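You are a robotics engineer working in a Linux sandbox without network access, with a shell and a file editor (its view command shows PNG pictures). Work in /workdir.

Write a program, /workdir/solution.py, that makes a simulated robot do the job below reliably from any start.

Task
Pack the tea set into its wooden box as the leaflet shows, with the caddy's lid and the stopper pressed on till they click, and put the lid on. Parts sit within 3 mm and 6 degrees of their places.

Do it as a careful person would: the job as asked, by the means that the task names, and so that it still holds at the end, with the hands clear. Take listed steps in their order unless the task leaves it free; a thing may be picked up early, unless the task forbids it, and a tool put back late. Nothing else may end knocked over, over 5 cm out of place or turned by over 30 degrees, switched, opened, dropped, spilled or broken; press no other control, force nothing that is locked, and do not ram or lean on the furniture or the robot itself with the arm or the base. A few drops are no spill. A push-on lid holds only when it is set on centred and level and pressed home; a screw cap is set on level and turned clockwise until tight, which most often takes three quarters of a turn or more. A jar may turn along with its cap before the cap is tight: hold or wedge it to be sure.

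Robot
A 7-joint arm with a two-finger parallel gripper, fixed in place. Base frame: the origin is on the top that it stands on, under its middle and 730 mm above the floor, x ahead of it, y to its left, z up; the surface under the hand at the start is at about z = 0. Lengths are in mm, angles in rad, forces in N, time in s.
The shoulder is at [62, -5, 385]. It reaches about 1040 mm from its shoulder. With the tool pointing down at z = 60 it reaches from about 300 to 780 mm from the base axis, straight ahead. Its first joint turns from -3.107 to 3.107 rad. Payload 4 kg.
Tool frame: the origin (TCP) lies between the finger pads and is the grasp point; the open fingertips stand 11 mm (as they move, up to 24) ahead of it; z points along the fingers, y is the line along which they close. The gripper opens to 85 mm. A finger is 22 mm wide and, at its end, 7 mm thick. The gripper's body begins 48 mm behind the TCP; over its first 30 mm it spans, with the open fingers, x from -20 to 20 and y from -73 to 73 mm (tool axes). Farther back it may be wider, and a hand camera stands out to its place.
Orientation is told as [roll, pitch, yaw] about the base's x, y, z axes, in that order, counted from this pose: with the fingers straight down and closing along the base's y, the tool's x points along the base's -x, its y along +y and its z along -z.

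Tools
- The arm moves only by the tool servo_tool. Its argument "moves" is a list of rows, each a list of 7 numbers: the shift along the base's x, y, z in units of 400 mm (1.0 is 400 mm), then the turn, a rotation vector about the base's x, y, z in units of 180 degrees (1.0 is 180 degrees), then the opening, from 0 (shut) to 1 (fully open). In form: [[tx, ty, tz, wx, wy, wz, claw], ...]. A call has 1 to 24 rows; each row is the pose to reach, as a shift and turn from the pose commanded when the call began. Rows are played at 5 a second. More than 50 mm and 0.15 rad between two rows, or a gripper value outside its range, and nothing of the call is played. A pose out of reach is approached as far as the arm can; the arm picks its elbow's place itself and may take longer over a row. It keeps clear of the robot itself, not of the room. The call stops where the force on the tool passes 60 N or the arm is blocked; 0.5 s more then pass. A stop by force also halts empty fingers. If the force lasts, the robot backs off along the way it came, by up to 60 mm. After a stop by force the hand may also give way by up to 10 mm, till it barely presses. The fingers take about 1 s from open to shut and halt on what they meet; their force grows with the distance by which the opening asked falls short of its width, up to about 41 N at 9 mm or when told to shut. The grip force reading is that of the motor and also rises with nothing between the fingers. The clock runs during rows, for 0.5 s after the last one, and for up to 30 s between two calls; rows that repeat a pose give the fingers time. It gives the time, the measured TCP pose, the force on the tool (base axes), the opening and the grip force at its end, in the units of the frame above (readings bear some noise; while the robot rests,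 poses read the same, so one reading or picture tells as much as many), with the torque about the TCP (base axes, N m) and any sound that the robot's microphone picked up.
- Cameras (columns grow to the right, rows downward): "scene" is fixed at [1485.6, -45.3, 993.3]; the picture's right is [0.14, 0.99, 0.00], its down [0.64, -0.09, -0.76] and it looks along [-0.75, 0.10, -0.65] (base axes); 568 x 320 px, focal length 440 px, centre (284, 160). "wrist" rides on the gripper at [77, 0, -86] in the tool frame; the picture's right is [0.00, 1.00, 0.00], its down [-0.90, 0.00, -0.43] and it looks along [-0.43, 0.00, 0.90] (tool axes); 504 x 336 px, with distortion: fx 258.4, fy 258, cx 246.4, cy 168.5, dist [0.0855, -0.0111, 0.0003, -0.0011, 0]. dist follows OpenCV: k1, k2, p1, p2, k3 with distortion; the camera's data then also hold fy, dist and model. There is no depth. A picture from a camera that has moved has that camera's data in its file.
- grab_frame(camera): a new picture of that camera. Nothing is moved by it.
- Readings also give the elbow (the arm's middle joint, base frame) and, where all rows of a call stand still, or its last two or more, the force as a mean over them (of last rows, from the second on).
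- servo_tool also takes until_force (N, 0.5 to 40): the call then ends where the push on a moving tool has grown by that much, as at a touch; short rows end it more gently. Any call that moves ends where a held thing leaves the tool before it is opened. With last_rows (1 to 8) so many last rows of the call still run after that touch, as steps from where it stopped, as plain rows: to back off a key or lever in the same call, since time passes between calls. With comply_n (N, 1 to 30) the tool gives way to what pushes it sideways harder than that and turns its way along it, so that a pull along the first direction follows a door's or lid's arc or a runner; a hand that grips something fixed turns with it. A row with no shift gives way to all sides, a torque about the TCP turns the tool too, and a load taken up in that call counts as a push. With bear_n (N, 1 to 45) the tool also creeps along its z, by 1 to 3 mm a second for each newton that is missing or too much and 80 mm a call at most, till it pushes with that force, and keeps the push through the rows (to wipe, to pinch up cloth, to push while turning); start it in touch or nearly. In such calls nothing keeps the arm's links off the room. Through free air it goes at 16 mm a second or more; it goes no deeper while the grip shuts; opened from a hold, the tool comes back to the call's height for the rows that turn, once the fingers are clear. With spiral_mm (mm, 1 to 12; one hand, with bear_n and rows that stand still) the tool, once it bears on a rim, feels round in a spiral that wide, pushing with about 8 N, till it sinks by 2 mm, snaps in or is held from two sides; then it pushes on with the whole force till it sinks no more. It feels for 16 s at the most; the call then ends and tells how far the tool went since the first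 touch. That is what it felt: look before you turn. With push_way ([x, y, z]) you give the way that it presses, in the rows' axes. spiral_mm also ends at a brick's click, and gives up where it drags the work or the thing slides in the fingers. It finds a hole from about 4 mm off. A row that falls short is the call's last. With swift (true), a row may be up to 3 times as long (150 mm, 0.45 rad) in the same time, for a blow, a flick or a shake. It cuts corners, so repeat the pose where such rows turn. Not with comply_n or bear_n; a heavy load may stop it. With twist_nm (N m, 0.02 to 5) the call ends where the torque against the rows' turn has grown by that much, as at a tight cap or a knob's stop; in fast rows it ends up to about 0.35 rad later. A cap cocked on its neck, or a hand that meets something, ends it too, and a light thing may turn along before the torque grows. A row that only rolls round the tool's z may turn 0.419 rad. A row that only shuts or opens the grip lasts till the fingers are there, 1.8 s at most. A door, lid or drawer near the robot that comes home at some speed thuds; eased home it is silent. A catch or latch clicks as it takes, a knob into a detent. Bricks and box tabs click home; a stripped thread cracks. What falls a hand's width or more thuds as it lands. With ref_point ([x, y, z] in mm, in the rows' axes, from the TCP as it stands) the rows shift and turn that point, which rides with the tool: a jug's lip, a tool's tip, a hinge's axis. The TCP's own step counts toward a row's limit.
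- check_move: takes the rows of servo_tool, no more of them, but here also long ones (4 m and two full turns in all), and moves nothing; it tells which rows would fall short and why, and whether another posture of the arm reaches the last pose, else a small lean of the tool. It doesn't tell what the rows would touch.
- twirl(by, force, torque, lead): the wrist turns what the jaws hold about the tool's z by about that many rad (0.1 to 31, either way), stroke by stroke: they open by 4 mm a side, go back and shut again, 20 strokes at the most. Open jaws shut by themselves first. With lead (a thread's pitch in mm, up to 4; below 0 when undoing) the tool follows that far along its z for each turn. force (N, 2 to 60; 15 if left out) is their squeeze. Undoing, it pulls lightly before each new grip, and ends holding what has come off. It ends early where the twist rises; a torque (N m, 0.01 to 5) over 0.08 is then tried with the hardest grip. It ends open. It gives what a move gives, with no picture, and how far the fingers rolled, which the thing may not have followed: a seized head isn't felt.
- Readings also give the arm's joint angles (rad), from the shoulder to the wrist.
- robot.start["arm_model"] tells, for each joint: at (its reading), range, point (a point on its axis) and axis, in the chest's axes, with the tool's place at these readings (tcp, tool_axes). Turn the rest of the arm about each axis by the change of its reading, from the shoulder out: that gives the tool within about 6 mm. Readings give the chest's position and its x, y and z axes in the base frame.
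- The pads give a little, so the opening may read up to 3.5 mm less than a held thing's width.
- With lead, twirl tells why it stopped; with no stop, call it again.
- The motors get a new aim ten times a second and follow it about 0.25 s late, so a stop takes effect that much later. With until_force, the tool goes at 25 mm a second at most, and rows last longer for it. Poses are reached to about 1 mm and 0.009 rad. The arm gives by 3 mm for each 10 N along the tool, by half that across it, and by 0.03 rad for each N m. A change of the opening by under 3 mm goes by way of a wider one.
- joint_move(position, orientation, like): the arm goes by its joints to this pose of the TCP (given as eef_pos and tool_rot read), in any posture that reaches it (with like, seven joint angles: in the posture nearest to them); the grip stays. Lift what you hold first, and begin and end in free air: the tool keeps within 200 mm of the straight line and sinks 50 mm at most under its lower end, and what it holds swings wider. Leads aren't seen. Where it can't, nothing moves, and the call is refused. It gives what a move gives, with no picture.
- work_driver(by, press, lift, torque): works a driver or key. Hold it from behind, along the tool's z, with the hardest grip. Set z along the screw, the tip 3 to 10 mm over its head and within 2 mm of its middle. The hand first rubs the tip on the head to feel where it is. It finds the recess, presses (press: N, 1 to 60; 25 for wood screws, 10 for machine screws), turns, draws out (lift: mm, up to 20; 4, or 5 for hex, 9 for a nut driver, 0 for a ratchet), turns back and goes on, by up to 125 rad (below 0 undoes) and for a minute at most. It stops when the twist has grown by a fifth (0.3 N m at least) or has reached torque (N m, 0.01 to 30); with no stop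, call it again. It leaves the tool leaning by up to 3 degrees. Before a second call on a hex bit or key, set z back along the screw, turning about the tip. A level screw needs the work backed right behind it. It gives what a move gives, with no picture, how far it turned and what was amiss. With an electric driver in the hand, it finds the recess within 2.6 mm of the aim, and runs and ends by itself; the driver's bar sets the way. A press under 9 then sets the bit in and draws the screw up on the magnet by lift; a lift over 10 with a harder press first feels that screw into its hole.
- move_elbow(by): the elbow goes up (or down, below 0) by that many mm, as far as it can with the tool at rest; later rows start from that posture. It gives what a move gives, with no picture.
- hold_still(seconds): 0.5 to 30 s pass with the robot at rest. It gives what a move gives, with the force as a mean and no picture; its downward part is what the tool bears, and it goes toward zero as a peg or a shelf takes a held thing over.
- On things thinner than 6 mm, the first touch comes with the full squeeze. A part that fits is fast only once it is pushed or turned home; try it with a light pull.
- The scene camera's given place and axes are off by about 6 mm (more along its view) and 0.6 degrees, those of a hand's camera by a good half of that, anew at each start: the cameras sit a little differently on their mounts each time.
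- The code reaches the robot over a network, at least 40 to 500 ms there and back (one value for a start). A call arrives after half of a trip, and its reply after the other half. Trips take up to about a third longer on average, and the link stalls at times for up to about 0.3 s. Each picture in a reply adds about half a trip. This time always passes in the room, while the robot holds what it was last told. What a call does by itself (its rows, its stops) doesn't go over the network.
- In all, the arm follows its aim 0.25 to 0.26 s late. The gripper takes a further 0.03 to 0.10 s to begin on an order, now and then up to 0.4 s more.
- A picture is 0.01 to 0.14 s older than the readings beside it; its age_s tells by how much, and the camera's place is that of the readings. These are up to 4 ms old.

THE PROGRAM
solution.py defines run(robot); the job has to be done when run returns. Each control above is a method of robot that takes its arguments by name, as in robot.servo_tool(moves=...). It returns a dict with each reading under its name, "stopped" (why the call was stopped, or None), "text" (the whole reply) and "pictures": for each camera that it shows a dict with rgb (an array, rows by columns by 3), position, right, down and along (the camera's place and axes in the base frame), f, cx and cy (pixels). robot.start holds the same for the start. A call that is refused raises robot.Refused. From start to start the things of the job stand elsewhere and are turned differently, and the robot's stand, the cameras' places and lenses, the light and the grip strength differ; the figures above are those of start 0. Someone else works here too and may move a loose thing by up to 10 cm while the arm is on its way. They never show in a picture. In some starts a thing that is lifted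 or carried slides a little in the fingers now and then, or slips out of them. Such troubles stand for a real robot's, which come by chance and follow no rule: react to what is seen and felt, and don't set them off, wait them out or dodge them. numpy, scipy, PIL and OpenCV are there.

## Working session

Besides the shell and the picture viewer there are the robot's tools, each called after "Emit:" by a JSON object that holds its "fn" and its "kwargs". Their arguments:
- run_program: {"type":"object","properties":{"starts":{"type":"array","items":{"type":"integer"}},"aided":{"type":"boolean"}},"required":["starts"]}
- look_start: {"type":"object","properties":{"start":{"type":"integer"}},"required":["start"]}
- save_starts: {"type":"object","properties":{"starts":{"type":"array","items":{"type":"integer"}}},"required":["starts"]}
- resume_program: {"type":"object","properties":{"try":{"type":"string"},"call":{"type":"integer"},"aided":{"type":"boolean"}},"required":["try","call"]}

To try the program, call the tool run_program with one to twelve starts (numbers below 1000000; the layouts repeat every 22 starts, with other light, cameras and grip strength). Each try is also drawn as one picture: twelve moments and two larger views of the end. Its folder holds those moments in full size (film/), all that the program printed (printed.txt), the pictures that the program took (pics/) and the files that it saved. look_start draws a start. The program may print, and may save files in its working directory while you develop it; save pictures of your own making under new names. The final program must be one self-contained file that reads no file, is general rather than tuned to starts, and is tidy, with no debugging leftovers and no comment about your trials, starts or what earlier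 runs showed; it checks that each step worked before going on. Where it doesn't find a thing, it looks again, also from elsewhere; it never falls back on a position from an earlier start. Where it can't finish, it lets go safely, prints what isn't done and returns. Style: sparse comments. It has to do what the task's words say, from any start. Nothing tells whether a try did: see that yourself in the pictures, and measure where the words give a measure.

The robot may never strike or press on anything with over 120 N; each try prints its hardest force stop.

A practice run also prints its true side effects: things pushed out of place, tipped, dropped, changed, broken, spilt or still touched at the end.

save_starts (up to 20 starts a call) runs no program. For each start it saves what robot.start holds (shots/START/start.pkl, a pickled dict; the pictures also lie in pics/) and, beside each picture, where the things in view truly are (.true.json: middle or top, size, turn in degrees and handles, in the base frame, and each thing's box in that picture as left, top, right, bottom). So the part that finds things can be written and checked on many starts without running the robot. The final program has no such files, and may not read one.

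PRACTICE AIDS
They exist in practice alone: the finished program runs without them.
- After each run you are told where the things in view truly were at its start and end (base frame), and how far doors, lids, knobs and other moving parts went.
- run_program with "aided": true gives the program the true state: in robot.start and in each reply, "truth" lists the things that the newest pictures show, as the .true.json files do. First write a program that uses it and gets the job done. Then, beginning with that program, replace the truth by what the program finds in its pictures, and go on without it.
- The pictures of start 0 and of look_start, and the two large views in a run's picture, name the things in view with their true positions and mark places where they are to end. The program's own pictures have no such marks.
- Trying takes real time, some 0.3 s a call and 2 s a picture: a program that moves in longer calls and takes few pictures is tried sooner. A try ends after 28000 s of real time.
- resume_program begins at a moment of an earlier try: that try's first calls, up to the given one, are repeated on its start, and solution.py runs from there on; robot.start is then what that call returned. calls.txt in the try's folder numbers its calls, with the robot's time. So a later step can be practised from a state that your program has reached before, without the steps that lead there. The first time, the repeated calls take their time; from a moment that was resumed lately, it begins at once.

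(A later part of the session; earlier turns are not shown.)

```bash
                tops = [within_reach(raised(p, max(0, height - p[2, 3])), min(6.0, reach_margin(p)))
                        for p in (start, end)]
                if self.room_along(swing(*tops, spin), points) < 18:
                    continue
                up, down = (self.way_up(p, top[2, 3], points) for p, top in zip((start, end), tops))
                across = swing(up[-1], down[-1], spin)
                if self.room_along(across, points) >= 18:
                    yield up + across + down[-2::-1] + [end]
                    break


E
python3 - <<'E'
import re
def sub(f,a,b,n=1):
    s=open(f).read(); assert a in s,(f,a); open(f,'w').write(s.replace(a,b) if n==0 else s.replace(a,b,n))
A,B,C,D,E_='src/a_base.py','src/b_shapes.py','src/c_view.py','src/d_find.py','src/e_arm.py'
sub(A,'import cv2\n','import copy\nfrom collections import namedtuple\n\nimport cv2\n')
sub(A,'RED_TRAY_FLOOR = 4.0\n','RED_TRAY_FLOOR, SCOOP_RESTS = 4.0, 8.0\n')
s=open(B).read()
i,j=s.index('class RedTray'),s.index('class Stand')
s=s[:i]+'''class RedTray(Joinery):
    """Only its rim counts as a block."""

    def __init__(self, name, a, b):
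        self.name, self.half = name, (a, b)
        self.blocks = [((-a, -b, 0), (6 - a, b, 14)), ((a - 6, -b, 0), (a, b, 14)),
                       ((-a, -b, 0), (a, 6 - b, 14)), ((-a, b - 6, 0), (a, b, 14))]
        super().__init__()

    def edges(self, eye):
        a, b = self.half
        top, foot = rectangle(a - 0.3, b - 0.3, 12.3, 15), rectangle(a - 6.5, b - 6.5, RED_TRAY_FLOOR, 30)
        return np.vstack([top, foot[~faces(foot, eye)]])


'''+s[j:]
s=s.replace("rings = [circle(radius, 5.3, y=self.RING, count=24)","rings = [circle(radius, 6.0, y=self.RING, count=24)")
open(B,'w').write(s)
sub(C,'''    def pixels(self, local):''','''    def without(self, clouds):
        """The same picture with these things masked."""
        view = copy.copy(self)
        view.clear = self.clear.copy()
        for points in clouds:
            view.cover(points)
        return view

    def pixels(self, local):''')
sub(C,'''        local[:, 2] = np.maximum(local[:, 2], 10)
''','''        local[:, 2] = np.maximum(local[:, 2], 10)
''')
s=open(E_).read()
i,j=s.index('    def play(self'),s.index('    def settle')
s=s[:i]+'''    def play(self, poses, **options):
        """Plays the rows; tells whether a touch that was asked for ended them."""
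        for first in range(0, len(poses), 21):
            part = poses[first:first + 21]
            try:
                self.reading = self.robot.servo_tool(moves=self.rows(part), **options)
            except self.robot.Refused as refusal:
                raise Trouble(f"a move was refused ({refusal})")
            heard = " ".join(line for line in self.reading["text"].splitlines() if line.startswith("heard"))
            self.clicked |= "click" in heard or "snap" in heard
            stopped, off = self.reading["stopped"], step_between(part[-1], self.pose)
            self.aim = part[-1]
            if stopped or norm(off[:3]) > 16 or norm(off[3:]) > 0.06:
                self.aim = self.pose
                if "as was asked" in str(stopped):
                    return True
                raise Trouble(f"a move was cut short ({stopped or 'out of reach'})")
        return False

    def follow(self, path, stride=42.0, slowest=8.0):
        self.play(paced(self.aim, path, stride, slowest))

    def feel(self, goal, stride=5.0, force=3.0):
        """Goes straight toward the goal; tells whether something stopped it twice at one place."""
        last = None
        for _ in range(10):
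            if not self.play(straight(self.aim, goal, stride), until_force=force):
                return False
            if last is not None and norm(self.pose[:3, 3] - goal[:3, 3]) > last - 0.7:
                break
            last = norm(self.pose[:3, 3] - goal[:3, 3])
        return True

'''+s[j:]
open(E_,'w').write(s)
s=open(D).read()
i=s.index('def find(')
s=s[:i]+'''def find(shape, views, table, centre, reach, rest):
    """The likeliest (merit, pose) of the shape around the centre, the best first; rest gives its foot's height."""
    chart = Chart(views, table, centre, reach, 6 if shape.radius > 90 else 3)
    span = 18 if shape is LEAFLET else 6
    found = []
    for score, x, y, yaw in chart.matches(shape, 4):
        if score < 0.08 or np.hypot(x, y) > 1050:
            continue
        for flip in (0, PI) if shape in (BOX, TRAY, SCOOP, LEAFLET) else (0,):
            pose = shift(x, y, rest(shape, np.array([x, y, 0]))) @ turn(z=yaw + flip)
            nearest = sorted(views, key=lambda view: norm(view.eye - pose[:3, 3]) / (view.share(shape, pose) + 0.01))
            pose, support = seek(nearest[:4], shape, pose, (span, span, 0, 0, 0, 0 if shape.spins else 0.04),
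                                 (5, 5, 0.5, 1e-3, 1e-3, 0.05), spacing=span / 3)
            found.append((score + support, pose))
    return sorted(found, key=lambda result: -result[0])


def stances(part, spot):
    """The ways in which a round part can rest at a spot: upright, upside down, or on its side."""
    lying = turn(y=PI / 2) @ shift(z=-0.6 * part.height)
    return ([spot], [spot @ shift(z=part.height) @ turn(y=PI)],
            [spot @ shift(z=part.radius) @ turn(z=yaw) @ lying for yaw in np.arange(18) * PI / 9])


'''
# marks are given over the foot
s=s.replace('''        self.views, self.table, self.cell = views, table, cell
''','''        self.views, self.table, self.cell, self.level = views, table, cell, centre[2]
''').replace("np.full(self.knots.shape[:2], z)","np.full(self.knots.shape[:2], self.level + z)")
for a,b in (('spot("wood", 17,','spot("wood", 13,'),('("wood", 30, area','("wood", 27, area'),('spot("pale", 20,','spot("pale", 17,'),('"salmon", 45','"salmon", 43'),('"tea", 43','"tea", 41'),
            ('"yellow", 15','"yellow", 13'),('"green", 24','"green", 22'),('"brown", 38','"brown", 36'),('"black", 16','"black", 14'),('"white", 48','"white", 47'),('"straw", 15','"straw", 3'),
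            ('"straw", 84','"straw", 83'),('"tines", 20','"tines", 18'),('"straw", 17','"straw", 15'),('self.layer(colour, 4) for colour in ("table", "red", "purple")','self.layer(colour, 0) for colour in ("table", "red", "purple")')):
    assert a in s,a; s=s.replace(a,b)
s=s.replace('''MARKS = {
    BOX:''','''# Each mark is a colour, a height over the foot, the points that it covers and a weight. The plainest things come first.
MARKS = {
    BOX:''')
open(D,'w').write(s)
E
rm src/g_pack.py
cat > src/g_look.py <<'E'
# ---------------------------------------------------------------- looking about

STANDING = (3, 3, 0.2, 1e-3, 1e-3, 0.05)
LEANING = (4, 4, 5, 0.1, 0.1, 0.05)
# Rings of pictures round the base: how far out they aim, the hand's tilt, the camera's distance, the bearings.
SWEEPS = [[(330, 0.3, 460, range(-112, 81, 32)), (660, 0.55, 460, range(80, -101, -20))],
          [(280, 0.5, 540, range(-96, 81, 32)), (520, 0.1, 470, range(70, -111, -20)),
           (780, 0.8, 460, range(-90, 71, 20))]]


def log(*words):
    pass


class Lookout:
    """Moves the hand about and keeps the scene up to date with what its camera sees."""

    def __init__(self, robot):
        self.arm = Arm(robot)
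        self.scene = Scene()
        self.poses = self.scene.poses
        self.held = self.in_hand = self.table = None
        self.sweeps = 0

    def load(self):
        """The points of the hand and of what it holds, in the tool frame."""
        points = hand_points(max(self.arm.width, self.arm.opening))
        return np.vstack([points, apply(self.in_hand, self.held.points)]) if self.held else points

    def rise(self, height):
        self.arm.follow(self.scene.way_up(self.arm.aim, max(height, self.arm.aim[2, 3]), self.load()), slowest=4)

    def travel(self, goal):
        arm, points = self.arm, self.load()
        for path in self.scene.routes(arm.aim, goal, arm.reading["joint angles"], points):
            if arm.can_follow(path):
                return arm.follow(path)
        log("by joints")
        self.rise(400)
        down = self.scene.way_up(goal, max(400, goal[2, 3]), points)
        if not arm.move_by_joints(down[-1]):
            raise Trouble("the arm finds no way there")
        arm.follow(down[::-1] + [goal])

    def unfold(self):
        """Brings the arm, high over the table, into the posture that the routes count on."""
        self.rise(390)
        bearing = np.clip(bearing_of(self.arm.aim[:3, 3]), -1.3, 1.3)
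        self.arm.move_by_joints(shift(SHOULDER[0]) @ turn(z=bearing) @ shift(480, 0, 390) @ hand(0, 0.3))

    def masked(self, view):
        return view.without([apply(view.tool @ self.in_hand, self.held.points)] if self.held else [])

    def views_from(self, poses):
        """Pictures from those of the poses that the hand gets to."""
        views = []
        for pose in poses:
            try:
                self.travel(pose)
            except Trouble:
                if self.held:
                    raise
                continue
            if not self.held and self.arm.opening < FULL_OPENING and pose[2, 3] > Box.RIM:
                self.arm.set_opening(FULL_OPENING)
            views.append(self.masked(self.arm.look()))
        if not views:
            raise Trouble("the hand gets to no place to look from")
        return views

    def views_of(self, shape, count=2, close=False):
        pose = self.poses[shape]
        target = apply(pose, 0.6 * shape.height * UP)
        distance, lowest, spread = (150, 50, 1.2) if close else (220 + shape.radius * 0.7, Box.RIM + 25, 0.5)
        points = self.load() if self.held else hand_points(FULL_OPENING)
        return self.views_from(self.scene.vantages(target, distance, count, points, (shape,), lowest, spread))

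    def survey(self):
        """Looks over the whole table for the things whose places are not known."""
        poses = [within_reach(aimed_at(apply(shift(SHOULDER[0]) @ turn(z=bearing), np.array([out, 0, 0])),
                                       distance, bearing, tilt), 15)
                 for out, tilt, distance, bearings in SWEEPS[self.sweeps % 2] for bearing in np.radians(bearings)]
        views = self.views_from(poses)
        self.sweeps += 1
        if self.table is None:
            self.table = table_hue(views)
        for shape in MARKS:
            if shape not in self.poses:
                level = 0.0 if shape not in HOLDS else 2 + SCOOP_RESTS * (shape is SCOOP)
                pose = self.recognise(shape, views, np.array([350, 0, level]), 950)
                if pose is not None and shape is BOX and self.sweeps == 1:
                    pose, self.arm.camera_error, _ = calibrate(views, pose)
                if pose is not None:
                    self.scene.put(shape, pose)
            if shape in self.poses and not isinstance(shape, RedTray):
                views = [view.without([apply(self.poses[shape], shape.points)]) for view in views]

    def recognise(self, shape, views, centre, reach, least=0.75):
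        """The pose of the shape near the centre, where no other thing stands; None if it is not seen."""
        found = find(shape, views, self.table, centre, reach, self.scene.rest)
        log("  find", shape.name, [(round(m, 2), *p[:2, 3].round().tolist()) for m, p in found[:3]])
        for merit, pose in found:
            if merit < {LEAFLET: 0.95, LID_TRAY: 0.55}.get(shape, least):
                break
            if isinstance(shape, RedTray):
                free = not self.scene.floor(pose[:3, 3]) or self.scene.over(shape, pose[:3, 3])
            else:
                core = apply(pose, shape.points * 0.5 + (0, 0, shape.height / 4))
                free = shape is BOX or self.scene.clearance(core, (shape, UTENSIL_TRAY, LID_TRAY, STAND)) > 0
            turned = shape is BOX and self.scene.packed and abs(wrap(yaw_of(pose) - self.box_yaw())) > PI / 2
            if free and not turned:
                return pose
        return None

    def box_yaw(self):
        part, place = next(iter(self.scene.packed.items()))
        return yaw_of(self.poses[part] @ inverse(place))

    def locate(self, shape):
        """Finds the thing near where it was last or, failing that, anywhere; gives close views of it."""
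        for _ in range(6):
            if shape not in self.poses:
                self.survey()
                continue
            last = self.poses[shape][:3, 3]
            views = self.views_of(shape)
            centre = np.append(last[:2], self.scene.rest(shape, last))
            pose = self.recognise(shape, views, centre, 130 + shape.radius)
            if pose is None and shape.spins:
                pose = self.recognise(shape, views, centre, 130 + shape.radius, least=0.45)
            if pose is None:
                del self.poses[shape]
                continue
            self.scene.put(shape, pose)
            if norm(pose[:2, 3] - last[:2]) < 30:
                if self.sharpen(shape, views):
                    return views
                del self.poses[shape]
        raise Trouble(f"the {shape.name} is nowhere to be seen")

    def sharpen(self, shape, views):
        """Works out how the thing stands; tells whether the pictures bear it out."""
        if shape not in HOLDS:
            return self.track(shape, views) > 0.4
        pose, support = fit(views, shape, self.poses[shape], STANDING)
        leaning, better = fit(views, shape, pose, LEANING, reaches=(8, 6, 4, 2.5, 1.5, 1.5))
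        log("  sharpen", shape.name, pose[:3, 3], support, leaning[:3, 3], np.degrees(lean_of(leaning)), better)
        self.keep(views, shape, pose, "locate")
        if better > support + 0.12 and shape is not STOPPER:
            pose, support = leaning, better
        if shape.spins and (shape is STOPPER or support < 0.5):
            self.scene.put(shape, pose)
            pose, support = self.examine(shape)
        self.scene.put(shape, pose)
        return support > 0.45

    def examine(self, part):
        """Tells from slanting views which way up a round part is."""
        views = self.views_of(part, 3, close=True)
        point = self.poses[part][:3, 3]
        span = 0.2 * part.height
        best = [max((seek(views, part, pose, (span, span, 0, 0, 0, 0), (3, 3, 0.3, 0.01, 0.01, 0.15), spacing=span / 3)
                     for pose in poses), key=lambda result: result[1])
                for poses in stances(part, shift(*point[:2], self.scene.rest(part, point)))]
        log("  stances", [round(b[1], 2) for b in best])
        best = max(best, key=lambda result: result[1] + 0.05 * (stance_of(result[0]) == 0))
        self.keep(views, part, best[0], "stance")
        return best

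    def track(self, shape, views, span=6):
        """Corrects a pose that may be a little off, if the pictures bear it out; tells how well they do."""
        pose = self.poses[shape]
        on_it = [apply(self.poses[part], part.points) for part in self.scene.packed
                 if shape in (BOX, TRAY) and self.poses[part][2, 3] > pose[2, 3] + 1]
        views = [view.without(on_it) for view in views]
        new, support = seek(views, shape, pose, (span, span, 0, 0, 0, 0), STANDING)
        log("  track", shape.name, step_between(pose, new)[[0, 1, 2, 5]] * (1, 1, 1, 57.3), support)
        self.keep(views, shape, new, "track")
        if support > 0.4:
            self.scene.put(shape, new)
        return support

    def missing(self, views, point, without):
        """The loose things near the point that the pictures should show and do not."""
        gone = []
        for shape, pose in list(self.poses.items()):
            if shape is STAND or shape in without or shape in self.scene.packed:
                continue
            if shape.distance(apply(inverse(pose), point)) > 170 or max(v.share(shape, pose) for v in views) < 0.35:
                continue
            pose, _ = fit(views, shape, pose, STANDING)
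            borne = []
            for view in views:
                points, offsets, weights, _ = edge_evidence(view, shape, pose, 2.0)
                if len(points):
                    shown = ~self.scene.hidden(points, view.eye, (shape,))
                    borne += list(((weights > 0) & (np.abs(offsets) < 1.2))[shown])
            log("    near", shape.name, len(borne), np.mean(borne or [0]), step_between(self.poses[shape], pose)[:2])
            if len(borne) >= 30 and np.mean(borne) < 0.4:
                gone.append(shape)
            elif len(borne) >= 60 and np.mean(borne) > 0.7 and len(views) > 1 and shape is not BOX:
                self.scene.put(shape, pose)
        return gone

    def calibrate(self):
        """Finds how the camera sits on the hand, from the box's known shape."""
        for _ in range(3):
            self.locate(BOX)
            target = self.poses[BOX][:3, 3] + 70 * UP
            views = self.views_from(self.scene.vantages(target, 300, 3, self.load(), (BOX,), Box.RIM + 50, 0.7))
            box, error, support = calibrate(views, self.poses[BOX])
            log("calibrated", error[:3, 3], np.degrees(rotvec(error)), support)
            if support > 0.85:
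                self.scene.put(BOX, box)
                self.arm.camera_error = error
                return

    def keep(self, *what):
        pass


E
cat > src/h_pack.py <<'E'
# ---------------------------------------------------------------- the job

# A part, the thing that it goes on, its place there, how deep it sinks in, and how far short of that it may first stop.
Step = namedtuple("Step", "part base place sinks short")


def well(part):
    return Step(part, BOX, (*Box.WELLS[part.name][:2], Box.FLOOR), Box.LINING - Box.FLOOR, 4.5)


STEPS = [well(BOWL), Step(CADDY, BOWL, (0, 0, 13), 5, 2.2), Step(CADDY_LID, CADDY, (0, 0, 34), 8, 5.0),
         well(NAPKIN), well(GOURD), Step(STOPPER, GOURD, (0, 0, 55), 8, 4.5),
         well(TUBE), Step(WHISK, TUBE, (0, 0, 4), 54, 20.0),
         Step(TRAY, BOX, (0, 0, Box.LEDGE), Box.RIM - Box.LEDGE, 3.0),
         Step(SCOOP, TRAY, (0, InnerTray.RESTS, InnerTray.NOTCH), 5, 2.4),
         Step(INCENSE, TRAY, (0, InnerTray.RING, InnerTray.FLOOR), 4, 2.0),
         Step(LID, BOX, (0, 0, Box.RIM - BoxLid.PLUG), BoxLid.PLUG, 1.8)]
CLICKING = (CADDY_LID, STOPPER)
PECKS = [(0, 0)] + [(far * np.cos(angle), far * np.sin(angle))
                    for far, angles in ((1.4, (0, 3, 1, 4, 2, 5)), (2.8, (0.5, 3.5, 1.5, 4.5, 2.5, 5.5)))
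                    for angle in np.array(angles) * PI / 3]


class Packer(Lookout):
    def __init__(self, robot):
        super().__init__(robot)
        self.done = []
        self.origin = self.mark = None
        self.shunned, self.slides = [], 0

    def goal(self, step):
        """The part's place; a round base gives only its position, since it stands upright."""
        base = self.poses[step.base]
        return (shift(*base[:3, 3]) if step.base.spins else base) @ shift(*step.place)

    def gripping(self):
        return 0.45 * HOLDS[self.held].width < self.arm.width < HOLDS[self.held].width + 4

    def in_fingers(self, view):
        pose, support = fit([view], self.held, view.tool @ self.in_hand, (3, 1, 2, 1e-3, 1e-3, 1e-3), view.tool)
        return (inverse(view.tool) @ pose)[:3, 3], support

    def watch(self):
        """A picture, in which the held part has to sit as it did when it was gripped."""
        view = self.arm.look()
        if not self.gripping():
            raise Trouble(f"the {self.held.name} slipped out")
        place, support = self.in_fingers(view)
        log("  watch", place - self.mark[0], support, self.mark[1], self.arm.width)
        self.keep([view], self.held, view.tool @ self.in_hand, "hand")
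        if (norm(place - self.mark[0]) > 2.2 or support < 0.55 * self.mark[1]) and self.slides < 2:
            self.slides += 1
            raise Trouble(f"the {self.held.name} slid in the fingers")
        return view

    def approach(self, part, grip):
        """Brings the open fingers round the part, looking at it and its neighbours on the way down."""
        arm = self.arm
        relative = inverse(self.poses[part]) @ grip.start
        self.rise(Box.RIM + 25)
        arm.opening = HOLDS[part].width + 2 * grip.gap
        self.travel(within_reach(raised(grip.start, 80)))
        for height in (28, 0):
            view = arm.look()
            pose, support = fit([view], part, self.poses[part], STANDING, reaches=(7, 5, 3.5, 2.5, 1.5))
            log("  seen", step_between(self.poses[part], pose)[:3], support)
            self.keep([view], part, pose, "hover")
            if support < 0.4:
                raise Trouble(f"the {part.name} is no longer where it was")
            self.scene.put(part, pose)
            self.check_neighbours(part, [view])
            goal = raised(pose @ relative, height)
            if arm.feel(goal, 10 if height else 4):
                self.shunned.append(goal)
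                raise Trouble(f"the hand touched something beside the {part.name}")
            arm.settle(goal, 0.8, tries=3)

    def check_neighbours(self, part, views):
        """Looks up the things around the part that have been moved."""
        for shape in self.missing(views, self.poses[part][:3, 3], [part] + self.vouched):
            self.vouched.append(shape)
            self.locate(shape)
            raise Trouble(f"the {shape.name} had to be found anew")

    def pick(self, part, grip):
        arm = self.arm
        if grip.merit < -4:
            raise Trouble(f"the hand has no room to take the {part.name}")
        log("grip", part.name, grip.merit, grip.gap, np.degrees([heading_of(grip.start), heading_of(grip.end), np.arccos(-grip.start[2, 2])]))
        self.approach(part, grip)
        arm.set_opening(0)
        view = arm.look()
        span = 14 if part is BOWL else 4
        pose, support = seek([view], part, self.poses[part], (span, span, 0, 0, 0, 0), STANDING)
        log("  gripped", arm.width, arm.reading["finger_force"], step_between(self.poses[part], pose)[[0, 1, 5]] * (1, 1, 57.3), support)
        self.keep([view], part, pose, "gripped")
        del self.poses[part]
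        self.held, self.in_hand, self.origin = part, inverse(view.tool) @ pose, pose
        if not self.gripping():
            self.release(pose)
            raise Trouble(f"the fingers missed the {part.name}")
        self.mark = self.in_fingers(view)
        arm.follow([raised(arm.aim, 16)], slowest=4)
        if part is BOWL:
            view = arm.look()
            pose, _ = seek([view], part, view.tool @ self.in_hand, (8, 0, 5, 0, 0.15, 0),
                           (3, 1.5, 2, 0.04, 0.05, 0.01), view.tool)
            log("  bowl", step_between(self.in_hand, inverse(view.tool) @ pose) * (1, 1, 1, 57.3, 57.3, 57.3))
            self.in_hand = inverse(view.tool) @ pose
            self.mark = self.in_fingers(view)
        self.watch()

    def hand_for(self, goal, like):
        """The hand's pose that has the held part at the goal; a round part is spun to keep the hand like that."""
        pose = goal @ inverse(self.in_hand)
        if self.held.spins:
            towards = rotvec(inverse(goal) @ like @ self.in_hand)
            for _ in range(4):
                goal = goal @ turn(z=towards[2] if norm(towards) < 3 else 1.5)
                towards = rotvec(inverse(goal) @ like @ self.in_hand)
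            pose = goal @ inverse(self.in_hand)
        return pose

    def release(self, pose):
        part, arm = self.held, self.arm
        arm.set_opening(max(arm.width, HOLDS[part].width) + 6)
        self.held = None
        self.scene.put(part, pose)
        arm.follow([raised(arm.aim, 12), within_reach(raised(arm.aim, 45), 2)], slowest=4)

    def set_down(self, goal, like):
        """Puts the held part down in the open."""
        target = self.hand_for(goal, like)
        self.travel(within_reach(raised(target, 22), 2))
        self.arm.settle(raised(target, 22), 1.0, tries=2)
        self.arm.feel(raised(target, -6), 2)
        self.release(goal)

    def set_upright(self, part):
        """Turns a part up by quarter turns, putting it down on the utensil tray in between."""
        for _ in range(5):
            stance = stance_of(self.poses[part])
            if stance == 0:
                return
            spots = [stances(part, spot) for spot in self.scene.open_spots(part)]
            upright, lying = [poses[0][0] for poses in spots], [pose for poses in spots for pose in poses[2][::2]]
            grip = self.scene.choose_grip(part, upright if stance == 1 else lying, self.shunned)
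            if stance == 1 and grip.merit < 1:
                grip = max(grip, self.scene.choose_grip(part, lying, self.shunned), key=lambda grip: grip.merit)
            self.pick(part, grip)
            self.set_down(grip.goal, grip.end)
            self.locate(part)
        raise Trouble(f"the {part.name} does not stand up")

    def hover(self, step, end):
        """Takes the part over its place, which is looked at anew; gives the hand's pose at the place."""
        end = inverse(self.poses[BOX]) @ end
        for _ in range(3):
            goal = self.goal(step)
            self.travel(within_reach(raised(self.hand_for(goal, self.poses[BOX] @ end),
                                            max(Box.RIM + 25 - goal[2, 3], 40))))
            view = self.masked(self.watch())
            if step.part in (TRAY, LID) or self.track(BOX, [view]) > 0.65:
                return self.hand_for(self.goal(step), self.poses[BOX] @ end)
            self.locate(BOX)
        raise Trouble("the box is not where it was")

    def seat(self, step, target):
        """Lowers the part until it bears; where it stops on an edge, tries beside that spot."""
        arm = self.arm
        above = raised(target, step.sinks + 3)
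        arm.follow([raised(above, arm.aim[2, 3] - above[2, 3])])
        if arm.feel(raised(above, 5), 12):
            raise Trouble(f"the {step.part.name} met something on the way down")
        self.watch()
        for offset in PECKS:
            aim = shift(*offset) @ target
            arm.settle(raised(aim, step.sinks + 3), 0.4, 0.005)
            if not arm.feel(raised(aim, -6), 2):
                break
            short = arm.pose[2, 3] - target[2, 3]
            log("  touch", np.round(offset, 1), step_between(target, arm.pose) * (1, 1, 1, 57.3, 57.3, 57.3), arm.clicked)
            if short < step.short:
                return
            arm.follow([raised(arm.aim, max(2.0, step.sinks + 3 - short))], slowest=4)
        raise Trouble(f"the {step.part.name} does not go into its place")

    def push(self, lowest):
        """Presses down bit by bit until a click, a firm stop or that height, then eases off."""
        arm = self.arm
        for _ in range(12):
            clicked = arm.clicked
            arm.play([raised(arm.aim, -1.5)] * 2)
            log("  push", arm.pose[2, 3] - lowest, arm.force, arm.clicked)
            if clicked or arm.force[2] > 35 or arm.pose[2, 3] < lowest:
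                break
        arm.play([arm.pose] * 2)

    def press_with_tips(self, part, like):
        """Presses the released part home with the shut fingertips."""
        arm = self.arm
        arm.set_opening(0)
        tips = apply(like, block_points((-11, -7, tip_ahead(0)), (11, 7, tip_ahead(0)), 11))
        top = apply(self.poses[part], part.height * UP)
        target = shift(*(top - tips[tips[:, 2] < tips[:, 2].min() + 1].mean(0))) @ like
        arm.settle(raised(target, 14), 1.0)
        arm.feel(raised(target, -5), 2)
        self.push(target[2, 3] - 5)
        home = arm.clicked or abs(arm.pose[2, 3] - target[2, 3]) < 1.2
        arm.follow([raised(arm.aim, 40)], slowest=4)
        if not home:
            raise Trouble(f"the {part.name} does not click home")

    def confirm(self, step):
        """Looks at the part in its place."""
        part = step.part
        views = self.views_of(part)
        if part is not LID and self.track(BOX, views) < 0.65:
            self.locate(BOX)
        goal = self.goal(step)
        self.scene.put(part, goal)
        support = self.track(part, views, 4)
        off = step_between(goal, self.poses[part])
        log("placed", part.name, off[[0, 1, 5]] * (1, 1, 57.3), support)
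        if support < 0.4 or norm(off[:2]) > 2.8 or (not part.spins and abs(off[5]) > 0.08):
            raise Trouble(f"the {part.name} does not sit in its place")
        self.scene.packed[part] = inverse(self.poses[BOX]) @ self.poses[part]

    def pack(self, step):
        part, arm = step.part, self.arm
        self.check_neighbours(part, self.locate(part))
        self.set_upright(part)
        goal = self.goal(step)
        goals = [goal, goal @ turn(z=PI)] if part is LID else [goal]
        grip = self.scene.choose_grip(part, goals, self.shunned)
        self.pick(part, grip)
        if grip.goal is not goal:
            self.in_hand = self.in_hand @ turn(z=PI)
        target = self.hover(step, grip.end)
        arm.clicked = False
        self.seat(step, target)
        if part in CLICKING:
            self.push(target[2, 3] - 3)
        self.release(self.goal(step))
        if part in CLICKING and not arm.clicked:
            self.press_with_tips(part, target)
        self.confirm(step)

    def let_go(self):
        """Puts back what the hand holds, or notes where it fell."""
        for _ in range(3):
            try:
                if self.held and self.gripping():
                    self.set_down(self.origin, self.origin @ inverse(self.in_hand))
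            except Trouble as trouble:
                print(f"While putting it back, {trouble}.")
        if self.held and self.gripping():
            self.arm.feel(raised(self.arm.aim, -self.arm.aim[2, 3]), 8)
            self.release(self.arm.aim @ self.in_hand)
        if self.held:
            part, pose, self.held = self.held, self.arm.aim @ self.in_hand, None
            self.scene.put(part, raised(pose, self.origin[2, 3] - pose[2, 3]))

    def run(self):
        self.unfold()
        self.survey()
        for _ in range(2):
            if not all(shape in self.poses for shape in MARKS if shape is not LID_TRAY):
                self.survey()
        self.calibrate()
        for step in STEPS:
            self.shunned, self.vouched, self.slides = [], [], 0
            for attempt in range(8):
                try:
                    if attempt or step.part in (TRAY, LID):
                        self.locate(BOX)
                    self.pack(step)
                    self.done.append(step.part)
                    break
                except Trouble as trouble:
                    print(f"Trying again: {trouble}.")
                    self.let_go()
            else:
                return


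def run(robot):
    packer = Packer(robot)
    try:
        packer.run()
    except Trouble as trouble:
        print(f"Giving up: {trouble}.")
    try:
        packer.let_go()
        packer.rise(250)
    except Trouble as trouble:
        print(f"While drawing back, {trouble}.")
    left = [step.part.name for step in STEPS if step.part not in packer.done]
    print(f"Not done: {', '.join(left)}." if left else "The tea set is packed and the lid is on.")
E
cat > src/z_dev.py <<'E'


import pickle, traceback, sys, time
np.set_printoptions(precision=2, suppress=True, linewidth=200)
NAMES = {BOX: "wooden tea set box", CADDY: "black lacquer caddy", NAPKIN: "blue and white napkin tube", TRAY: "pale inner tray",
         GOURD: "green sweets gourd", TUBE: "brown whisk tube", BOWL: "travel tea bowl", WHISK: "small bamboo whisk", SCOOP: "bamboo tea scoop",
         LID: "wooden box lid", INCENSE: "yellow incense case", CADDY_LID: "black caddy lid", STOPPER: "straw stopper",
         UTENSIL_TRAY: "red utensil tray", LEAFLET: "tea set leaflet", LID_TRAY: "red lid tray"}
KEPT = []
TRUTH = {}
def truth_poses(truth):
    T = {t["name"]: t for t in truth}
    return {s: shift(*T[n]["centre"][:2], T[n]["foot_top_z"][0]) @ turn(z=np.radians(T[n]["yaw"])) for s, n in NAMES.items() if n in T}
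def keep(self, views, part, pose, tag):
    t = TRUTH.get(NAMES[part])
    for view in views:
        KEPT.append(dict(pic=view.picture, width=view.width, error=self.arm.camera_error, part=part.name, pose=pose, tag=tag, truth=dict(TRUTH), time=self.arm.reading["time_s"]))
    if t and tag in ("hand", "track", "stance") and part is not BOX:
        c = apply(pose, np.array([0, 0, part.height / 2]))
        log("      truth-est", np.array(t["centre"]) - c, "tilt", t["tilt"], round(np.degrees(lean_of(pose)), 1))
Lookout.keep = keep
_init = View.__init__
def init(self, picture, *a):
    _init(self, picture, *a); self.picture = dict(picture)
View.__init__ = init
LOG = open("log.txt", "w")
class Spy:
    def __init__(self, robot): self.robot = robot; self.time = 0; self.calls = 0
    def __getattr__(self, name):
        f = getattr(self.robot, name)
        if name not in ("servo_tool", "grab_frame", "check_move", "joint_move"): return f
        def call(**k):
            self.calls += 1
            r = f(**k)
            self.time = r.get("time_s", self.time)
            TRUTH.update({t["name"]: t for t in r.get("truth", [])})
            if "heard" in r["text"]: log("      HEARD", [l for l in r["text"].splitlines() if "heard" in l])
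            if r.get("stopped") and "as was asked" not in r["stopped"]: log("      STOP", r["stopped"][:90], r.get("contact_force"))
            return r
        return call
_run, _print = run, print
def run(robot):
    global log, print
    robot = Spy(robot)
    def log(*w): _print(f"[{robot.time:.0f} #{robot.calls}]", *[round(float(x), 2) if isinstance(x, float) else x for x in w], file=LOG, flush=True)
    def print(*w): log("PRINT", *w); _print(f"[{robot.time:.0f}]", *w)
    try:
        _run(robot)
    except Exception:
        traceback.print_exc(file=sys.stdout)
    log("cpu", time.process_time())
    pickle.dump(KEPT, open("kept.pkl", "wb"))
E
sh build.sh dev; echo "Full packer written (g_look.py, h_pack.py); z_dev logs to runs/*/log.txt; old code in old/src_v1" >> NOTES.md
cat > tmp/t5.py <<'E'
exec(open('/workdir/tmp/k.py').read().split("if __name__")[0])
_src=open('/workdir/src/z_dev.py').read(); exec(_src[:_src.index('def keep')])
import time
for f in sorted(glob.glob('/workdir/runs/01[67]_*/kept.pkl'),key=lambda f:int(f.split('start')[1].split('/')[0])):
    st=int(f.split('start')[1].split('/')[0])
    if st%2!=int(sys.argv[1]): continue
    K=pickle.load(open(f,'rb')); T=truth_poses(K[-1]['truth'].values())
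    p=Packer.__new__(Packer); p.scene=Scene(); p.poses=p.scene.poses; p.poses.update(T); out=[]; t0=time.time()
    for step in STEPS:
        goal=p.goal(step); goals=[goal,goal@turn(z=PI)] if step.part is LID else [goal]
        if step.part is STOPPER and st in (1,3,14,15):
            c=p.poses[STOPPER]
            p.poses[STOPPER]=stances(STOPPER,c)[1][0] if st>3 else c@shift(z=9.4)@turn(z=np.radians(0))@turn(y=PI/2)@shift(z=-12.4)
            if st<4: p.poses[STOPPER]=shift(*c[:3,3])@shift(z=9.4)@turn(z=np.radians({1:-135,3:-44}[st]))@turn(y=PI/2)@shift(z=-12.4)
            for _ in range(4):
                stance=stance_of(p.poses[STOPPER])
                if stance==0: break
                spots=[stances(STOPPER,s) for s in p.scene.open_spots(STOPPER)]
                up,ly=[q[0][0] for q in spots],[x for q in spots for x in q[2][::2]]
                g=p.scene.choose_grip(STOPPER,up if stance==1 else ly)
                if stance==1 and g.merit<1: g=max(g,p.scene.choose_grip(STOPPER,ly),key=lambda g:g.merit)
                if g.start is None: out.append('NOGRIP'); break
                out.append(f"<{stance}->{stance_of(g.goal)} {g.merit:.1f} g{g.gap} t{np.degrees(np.arccos(-g.start[2,2])):.0f},{np.degrees(np.arccos(-g.end[2,2])):.0f}>"); p.poses[STOPPER]=g.goal
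        g=p.scene.choose_grip(step.part,goals)
        out.append(f"{g.merit:.1f}"+('' if g.gap==7 else f"(g{g.gap})"))
        p.poses[step.part]=goal
    print(st,*out,'t',round(time.time()-t0),flush=True)
E
export OMP_NUM_THREADS=1 OPENBLAS_NUM_THREADS=1; (timeout 570 python3 tmp/t5.py 0 > tmp/o0.txt 2>&1 & timeout 570 python3 tmp/t5.py 1 > tmp/o1.txt 2>&1; wait); cat tmp/o0.txt tmp/o1.txt
```

```text
0 9.8 5.5 6.9 2.8 8.3 2.7 3.2 8.5 9.5 3.9 6.2 9.7 t 42
2 9.8 5.5 7.0 2.0 7.4 0.2 3.3 8.7 9.5 4.1 6.8 9.7 t 36
4 9.8 5.6 7.1 2.0 7.1 0.7(g4) 3.4 8.5 9.5 4.1 6.8 9.7 t 37
6 9.7 5.6 6.6 2.6 8.6 2.4 0.9 6.5 9.7 4.2 6.6 9.7 t 41
8 9.8 5.5 7.0 1.2 7.9 1.8 2.9 8.3 9.4 4.0 6.8 9.8 t 35
10 8.8 5.3 6.7 2.1 7.2 0.9 0.6 5.8 7.8 1.4 5.7 8.1 t 37
12 9.6 5.7 7.1 2.5 8.6 2.3 1.5 7.1 9.7 4.2 6.5 9.7 t 45
14 9.6 5.2 7.1 2.2 8.0 <2->1 9.7 g7 t35,55> <1->1 9.8 g7 t0,0> <1->1 9.8 g7 t0,0> <1->1 9.8 g7 t0,0> 1.4 1.6 6.7 9.7 4.3 6.5 9.7 t 43
16 9.3 5.4 6.9 2.1 7.4 1.4 2.4 8.3 9.5 3.8 6.8 9.7 t 38
18 9.8 5.4 7.0 1.6 7.6 1.8 2.9 8.8 9.5 4.0 6.8 9.7 t 41
20 9.8 5.6 7.0 1.9 7.4 1.4 3.4 8.5 9.5 4.1 6.4 9.7 t 43
1 9.7 5.6 6.5 1.9 7.3 <1->1 8.3 g4 t0,0> <1->1 9.8 g7 t25,25> <1->1 9.8 g7 t25,25> <1->1 9.8 g7 t25,25> 1.8 3.4 8.6 9.5 4.1 6.8 9.7 t 46
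3 9.2 5.4 6.9 1.7 7.8 <1->1 -1.2 g7 t25,25> <1->1 9.8 g7 t0,0> <1->1 9.8 g7 t0,0> <1->1 9.8 g7 t0,0> 1.9 0.8 7.6 9.4 2.9 6.8 9.7 t 55
5 9.8 5.7 6.9 2.2 6.5 0.3 3.3 8.6 9.5 4.1 6.7 9.7 t 35
7 9.3 5.3 6.9 2.1 7.6 1.5 0.7 7.8 9.5 3.0 6.7 9.7 t 42
9 9.8 5.0 7.1 2.1 7.0 0.8 3.4 8.6 9.5 4.1 6.8 9.7 t 34
11 9.8 5.6 7.1 2.2 6.9 0.8 3.3 8.5 9.5 4.1 6.8 9.7 t 49
13 9.8 5.7 7.1 2.2 6.5 0.4 3.3 8.4 9.5 4.1 6.7 9.6 t 38
15 9.6 5.7 6.2 2.2 6.6 <2->1 9.6 g7 t35,55> <1->1 9.8 g7 t0,0> <1->1 9.8 g7 t0,0> <1->1 9.8 g7 t0,0> -50.0(gNone) 3.3 8.4 9.5 4.1 6.7 9.7 t 37
17 7.7 5.7 6.1 2.2 6.8 0.5 3.3 8.6 9.5 4.1 6.8 9.7 t 32
19 9.7 5.3 6.9 2.6 8.7 2.3 0.9 7.7 9.6 4.0 6.7 9.6 t 40
21 9.8 5.7 6.2 2.2 6.9 0.5 3.4 8.6 9.5 4.1 6.8 9.7 t 41
```

```bash
cd /workdir; ls src; wc -l src/*; cat build.sh
```

```text
a_base.py
b_shapes.py
c_view.py
d_find.py
e_arm.py
f_plan.py
g_look.py
h_pack.py
z_dev.py
  118 src/a_base.py
  191 src/b_shapes.py
  230 src/c_view.py
  136 src/d_find.py
  209 src/e_arm.py
  230 src/f_plan.py
  221 src/g_look.py
  299 src/h_pack.py
   52 src/z_dev.py
 1686 total
cd /workdir; cat src/[a-y]_*.py > solution.py; if [ "$1" = dev ]; then cat src/z_dev.py >> solution.py; fi; python3 -c "import ast;ast.parse(open('solution.py').read())"
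```

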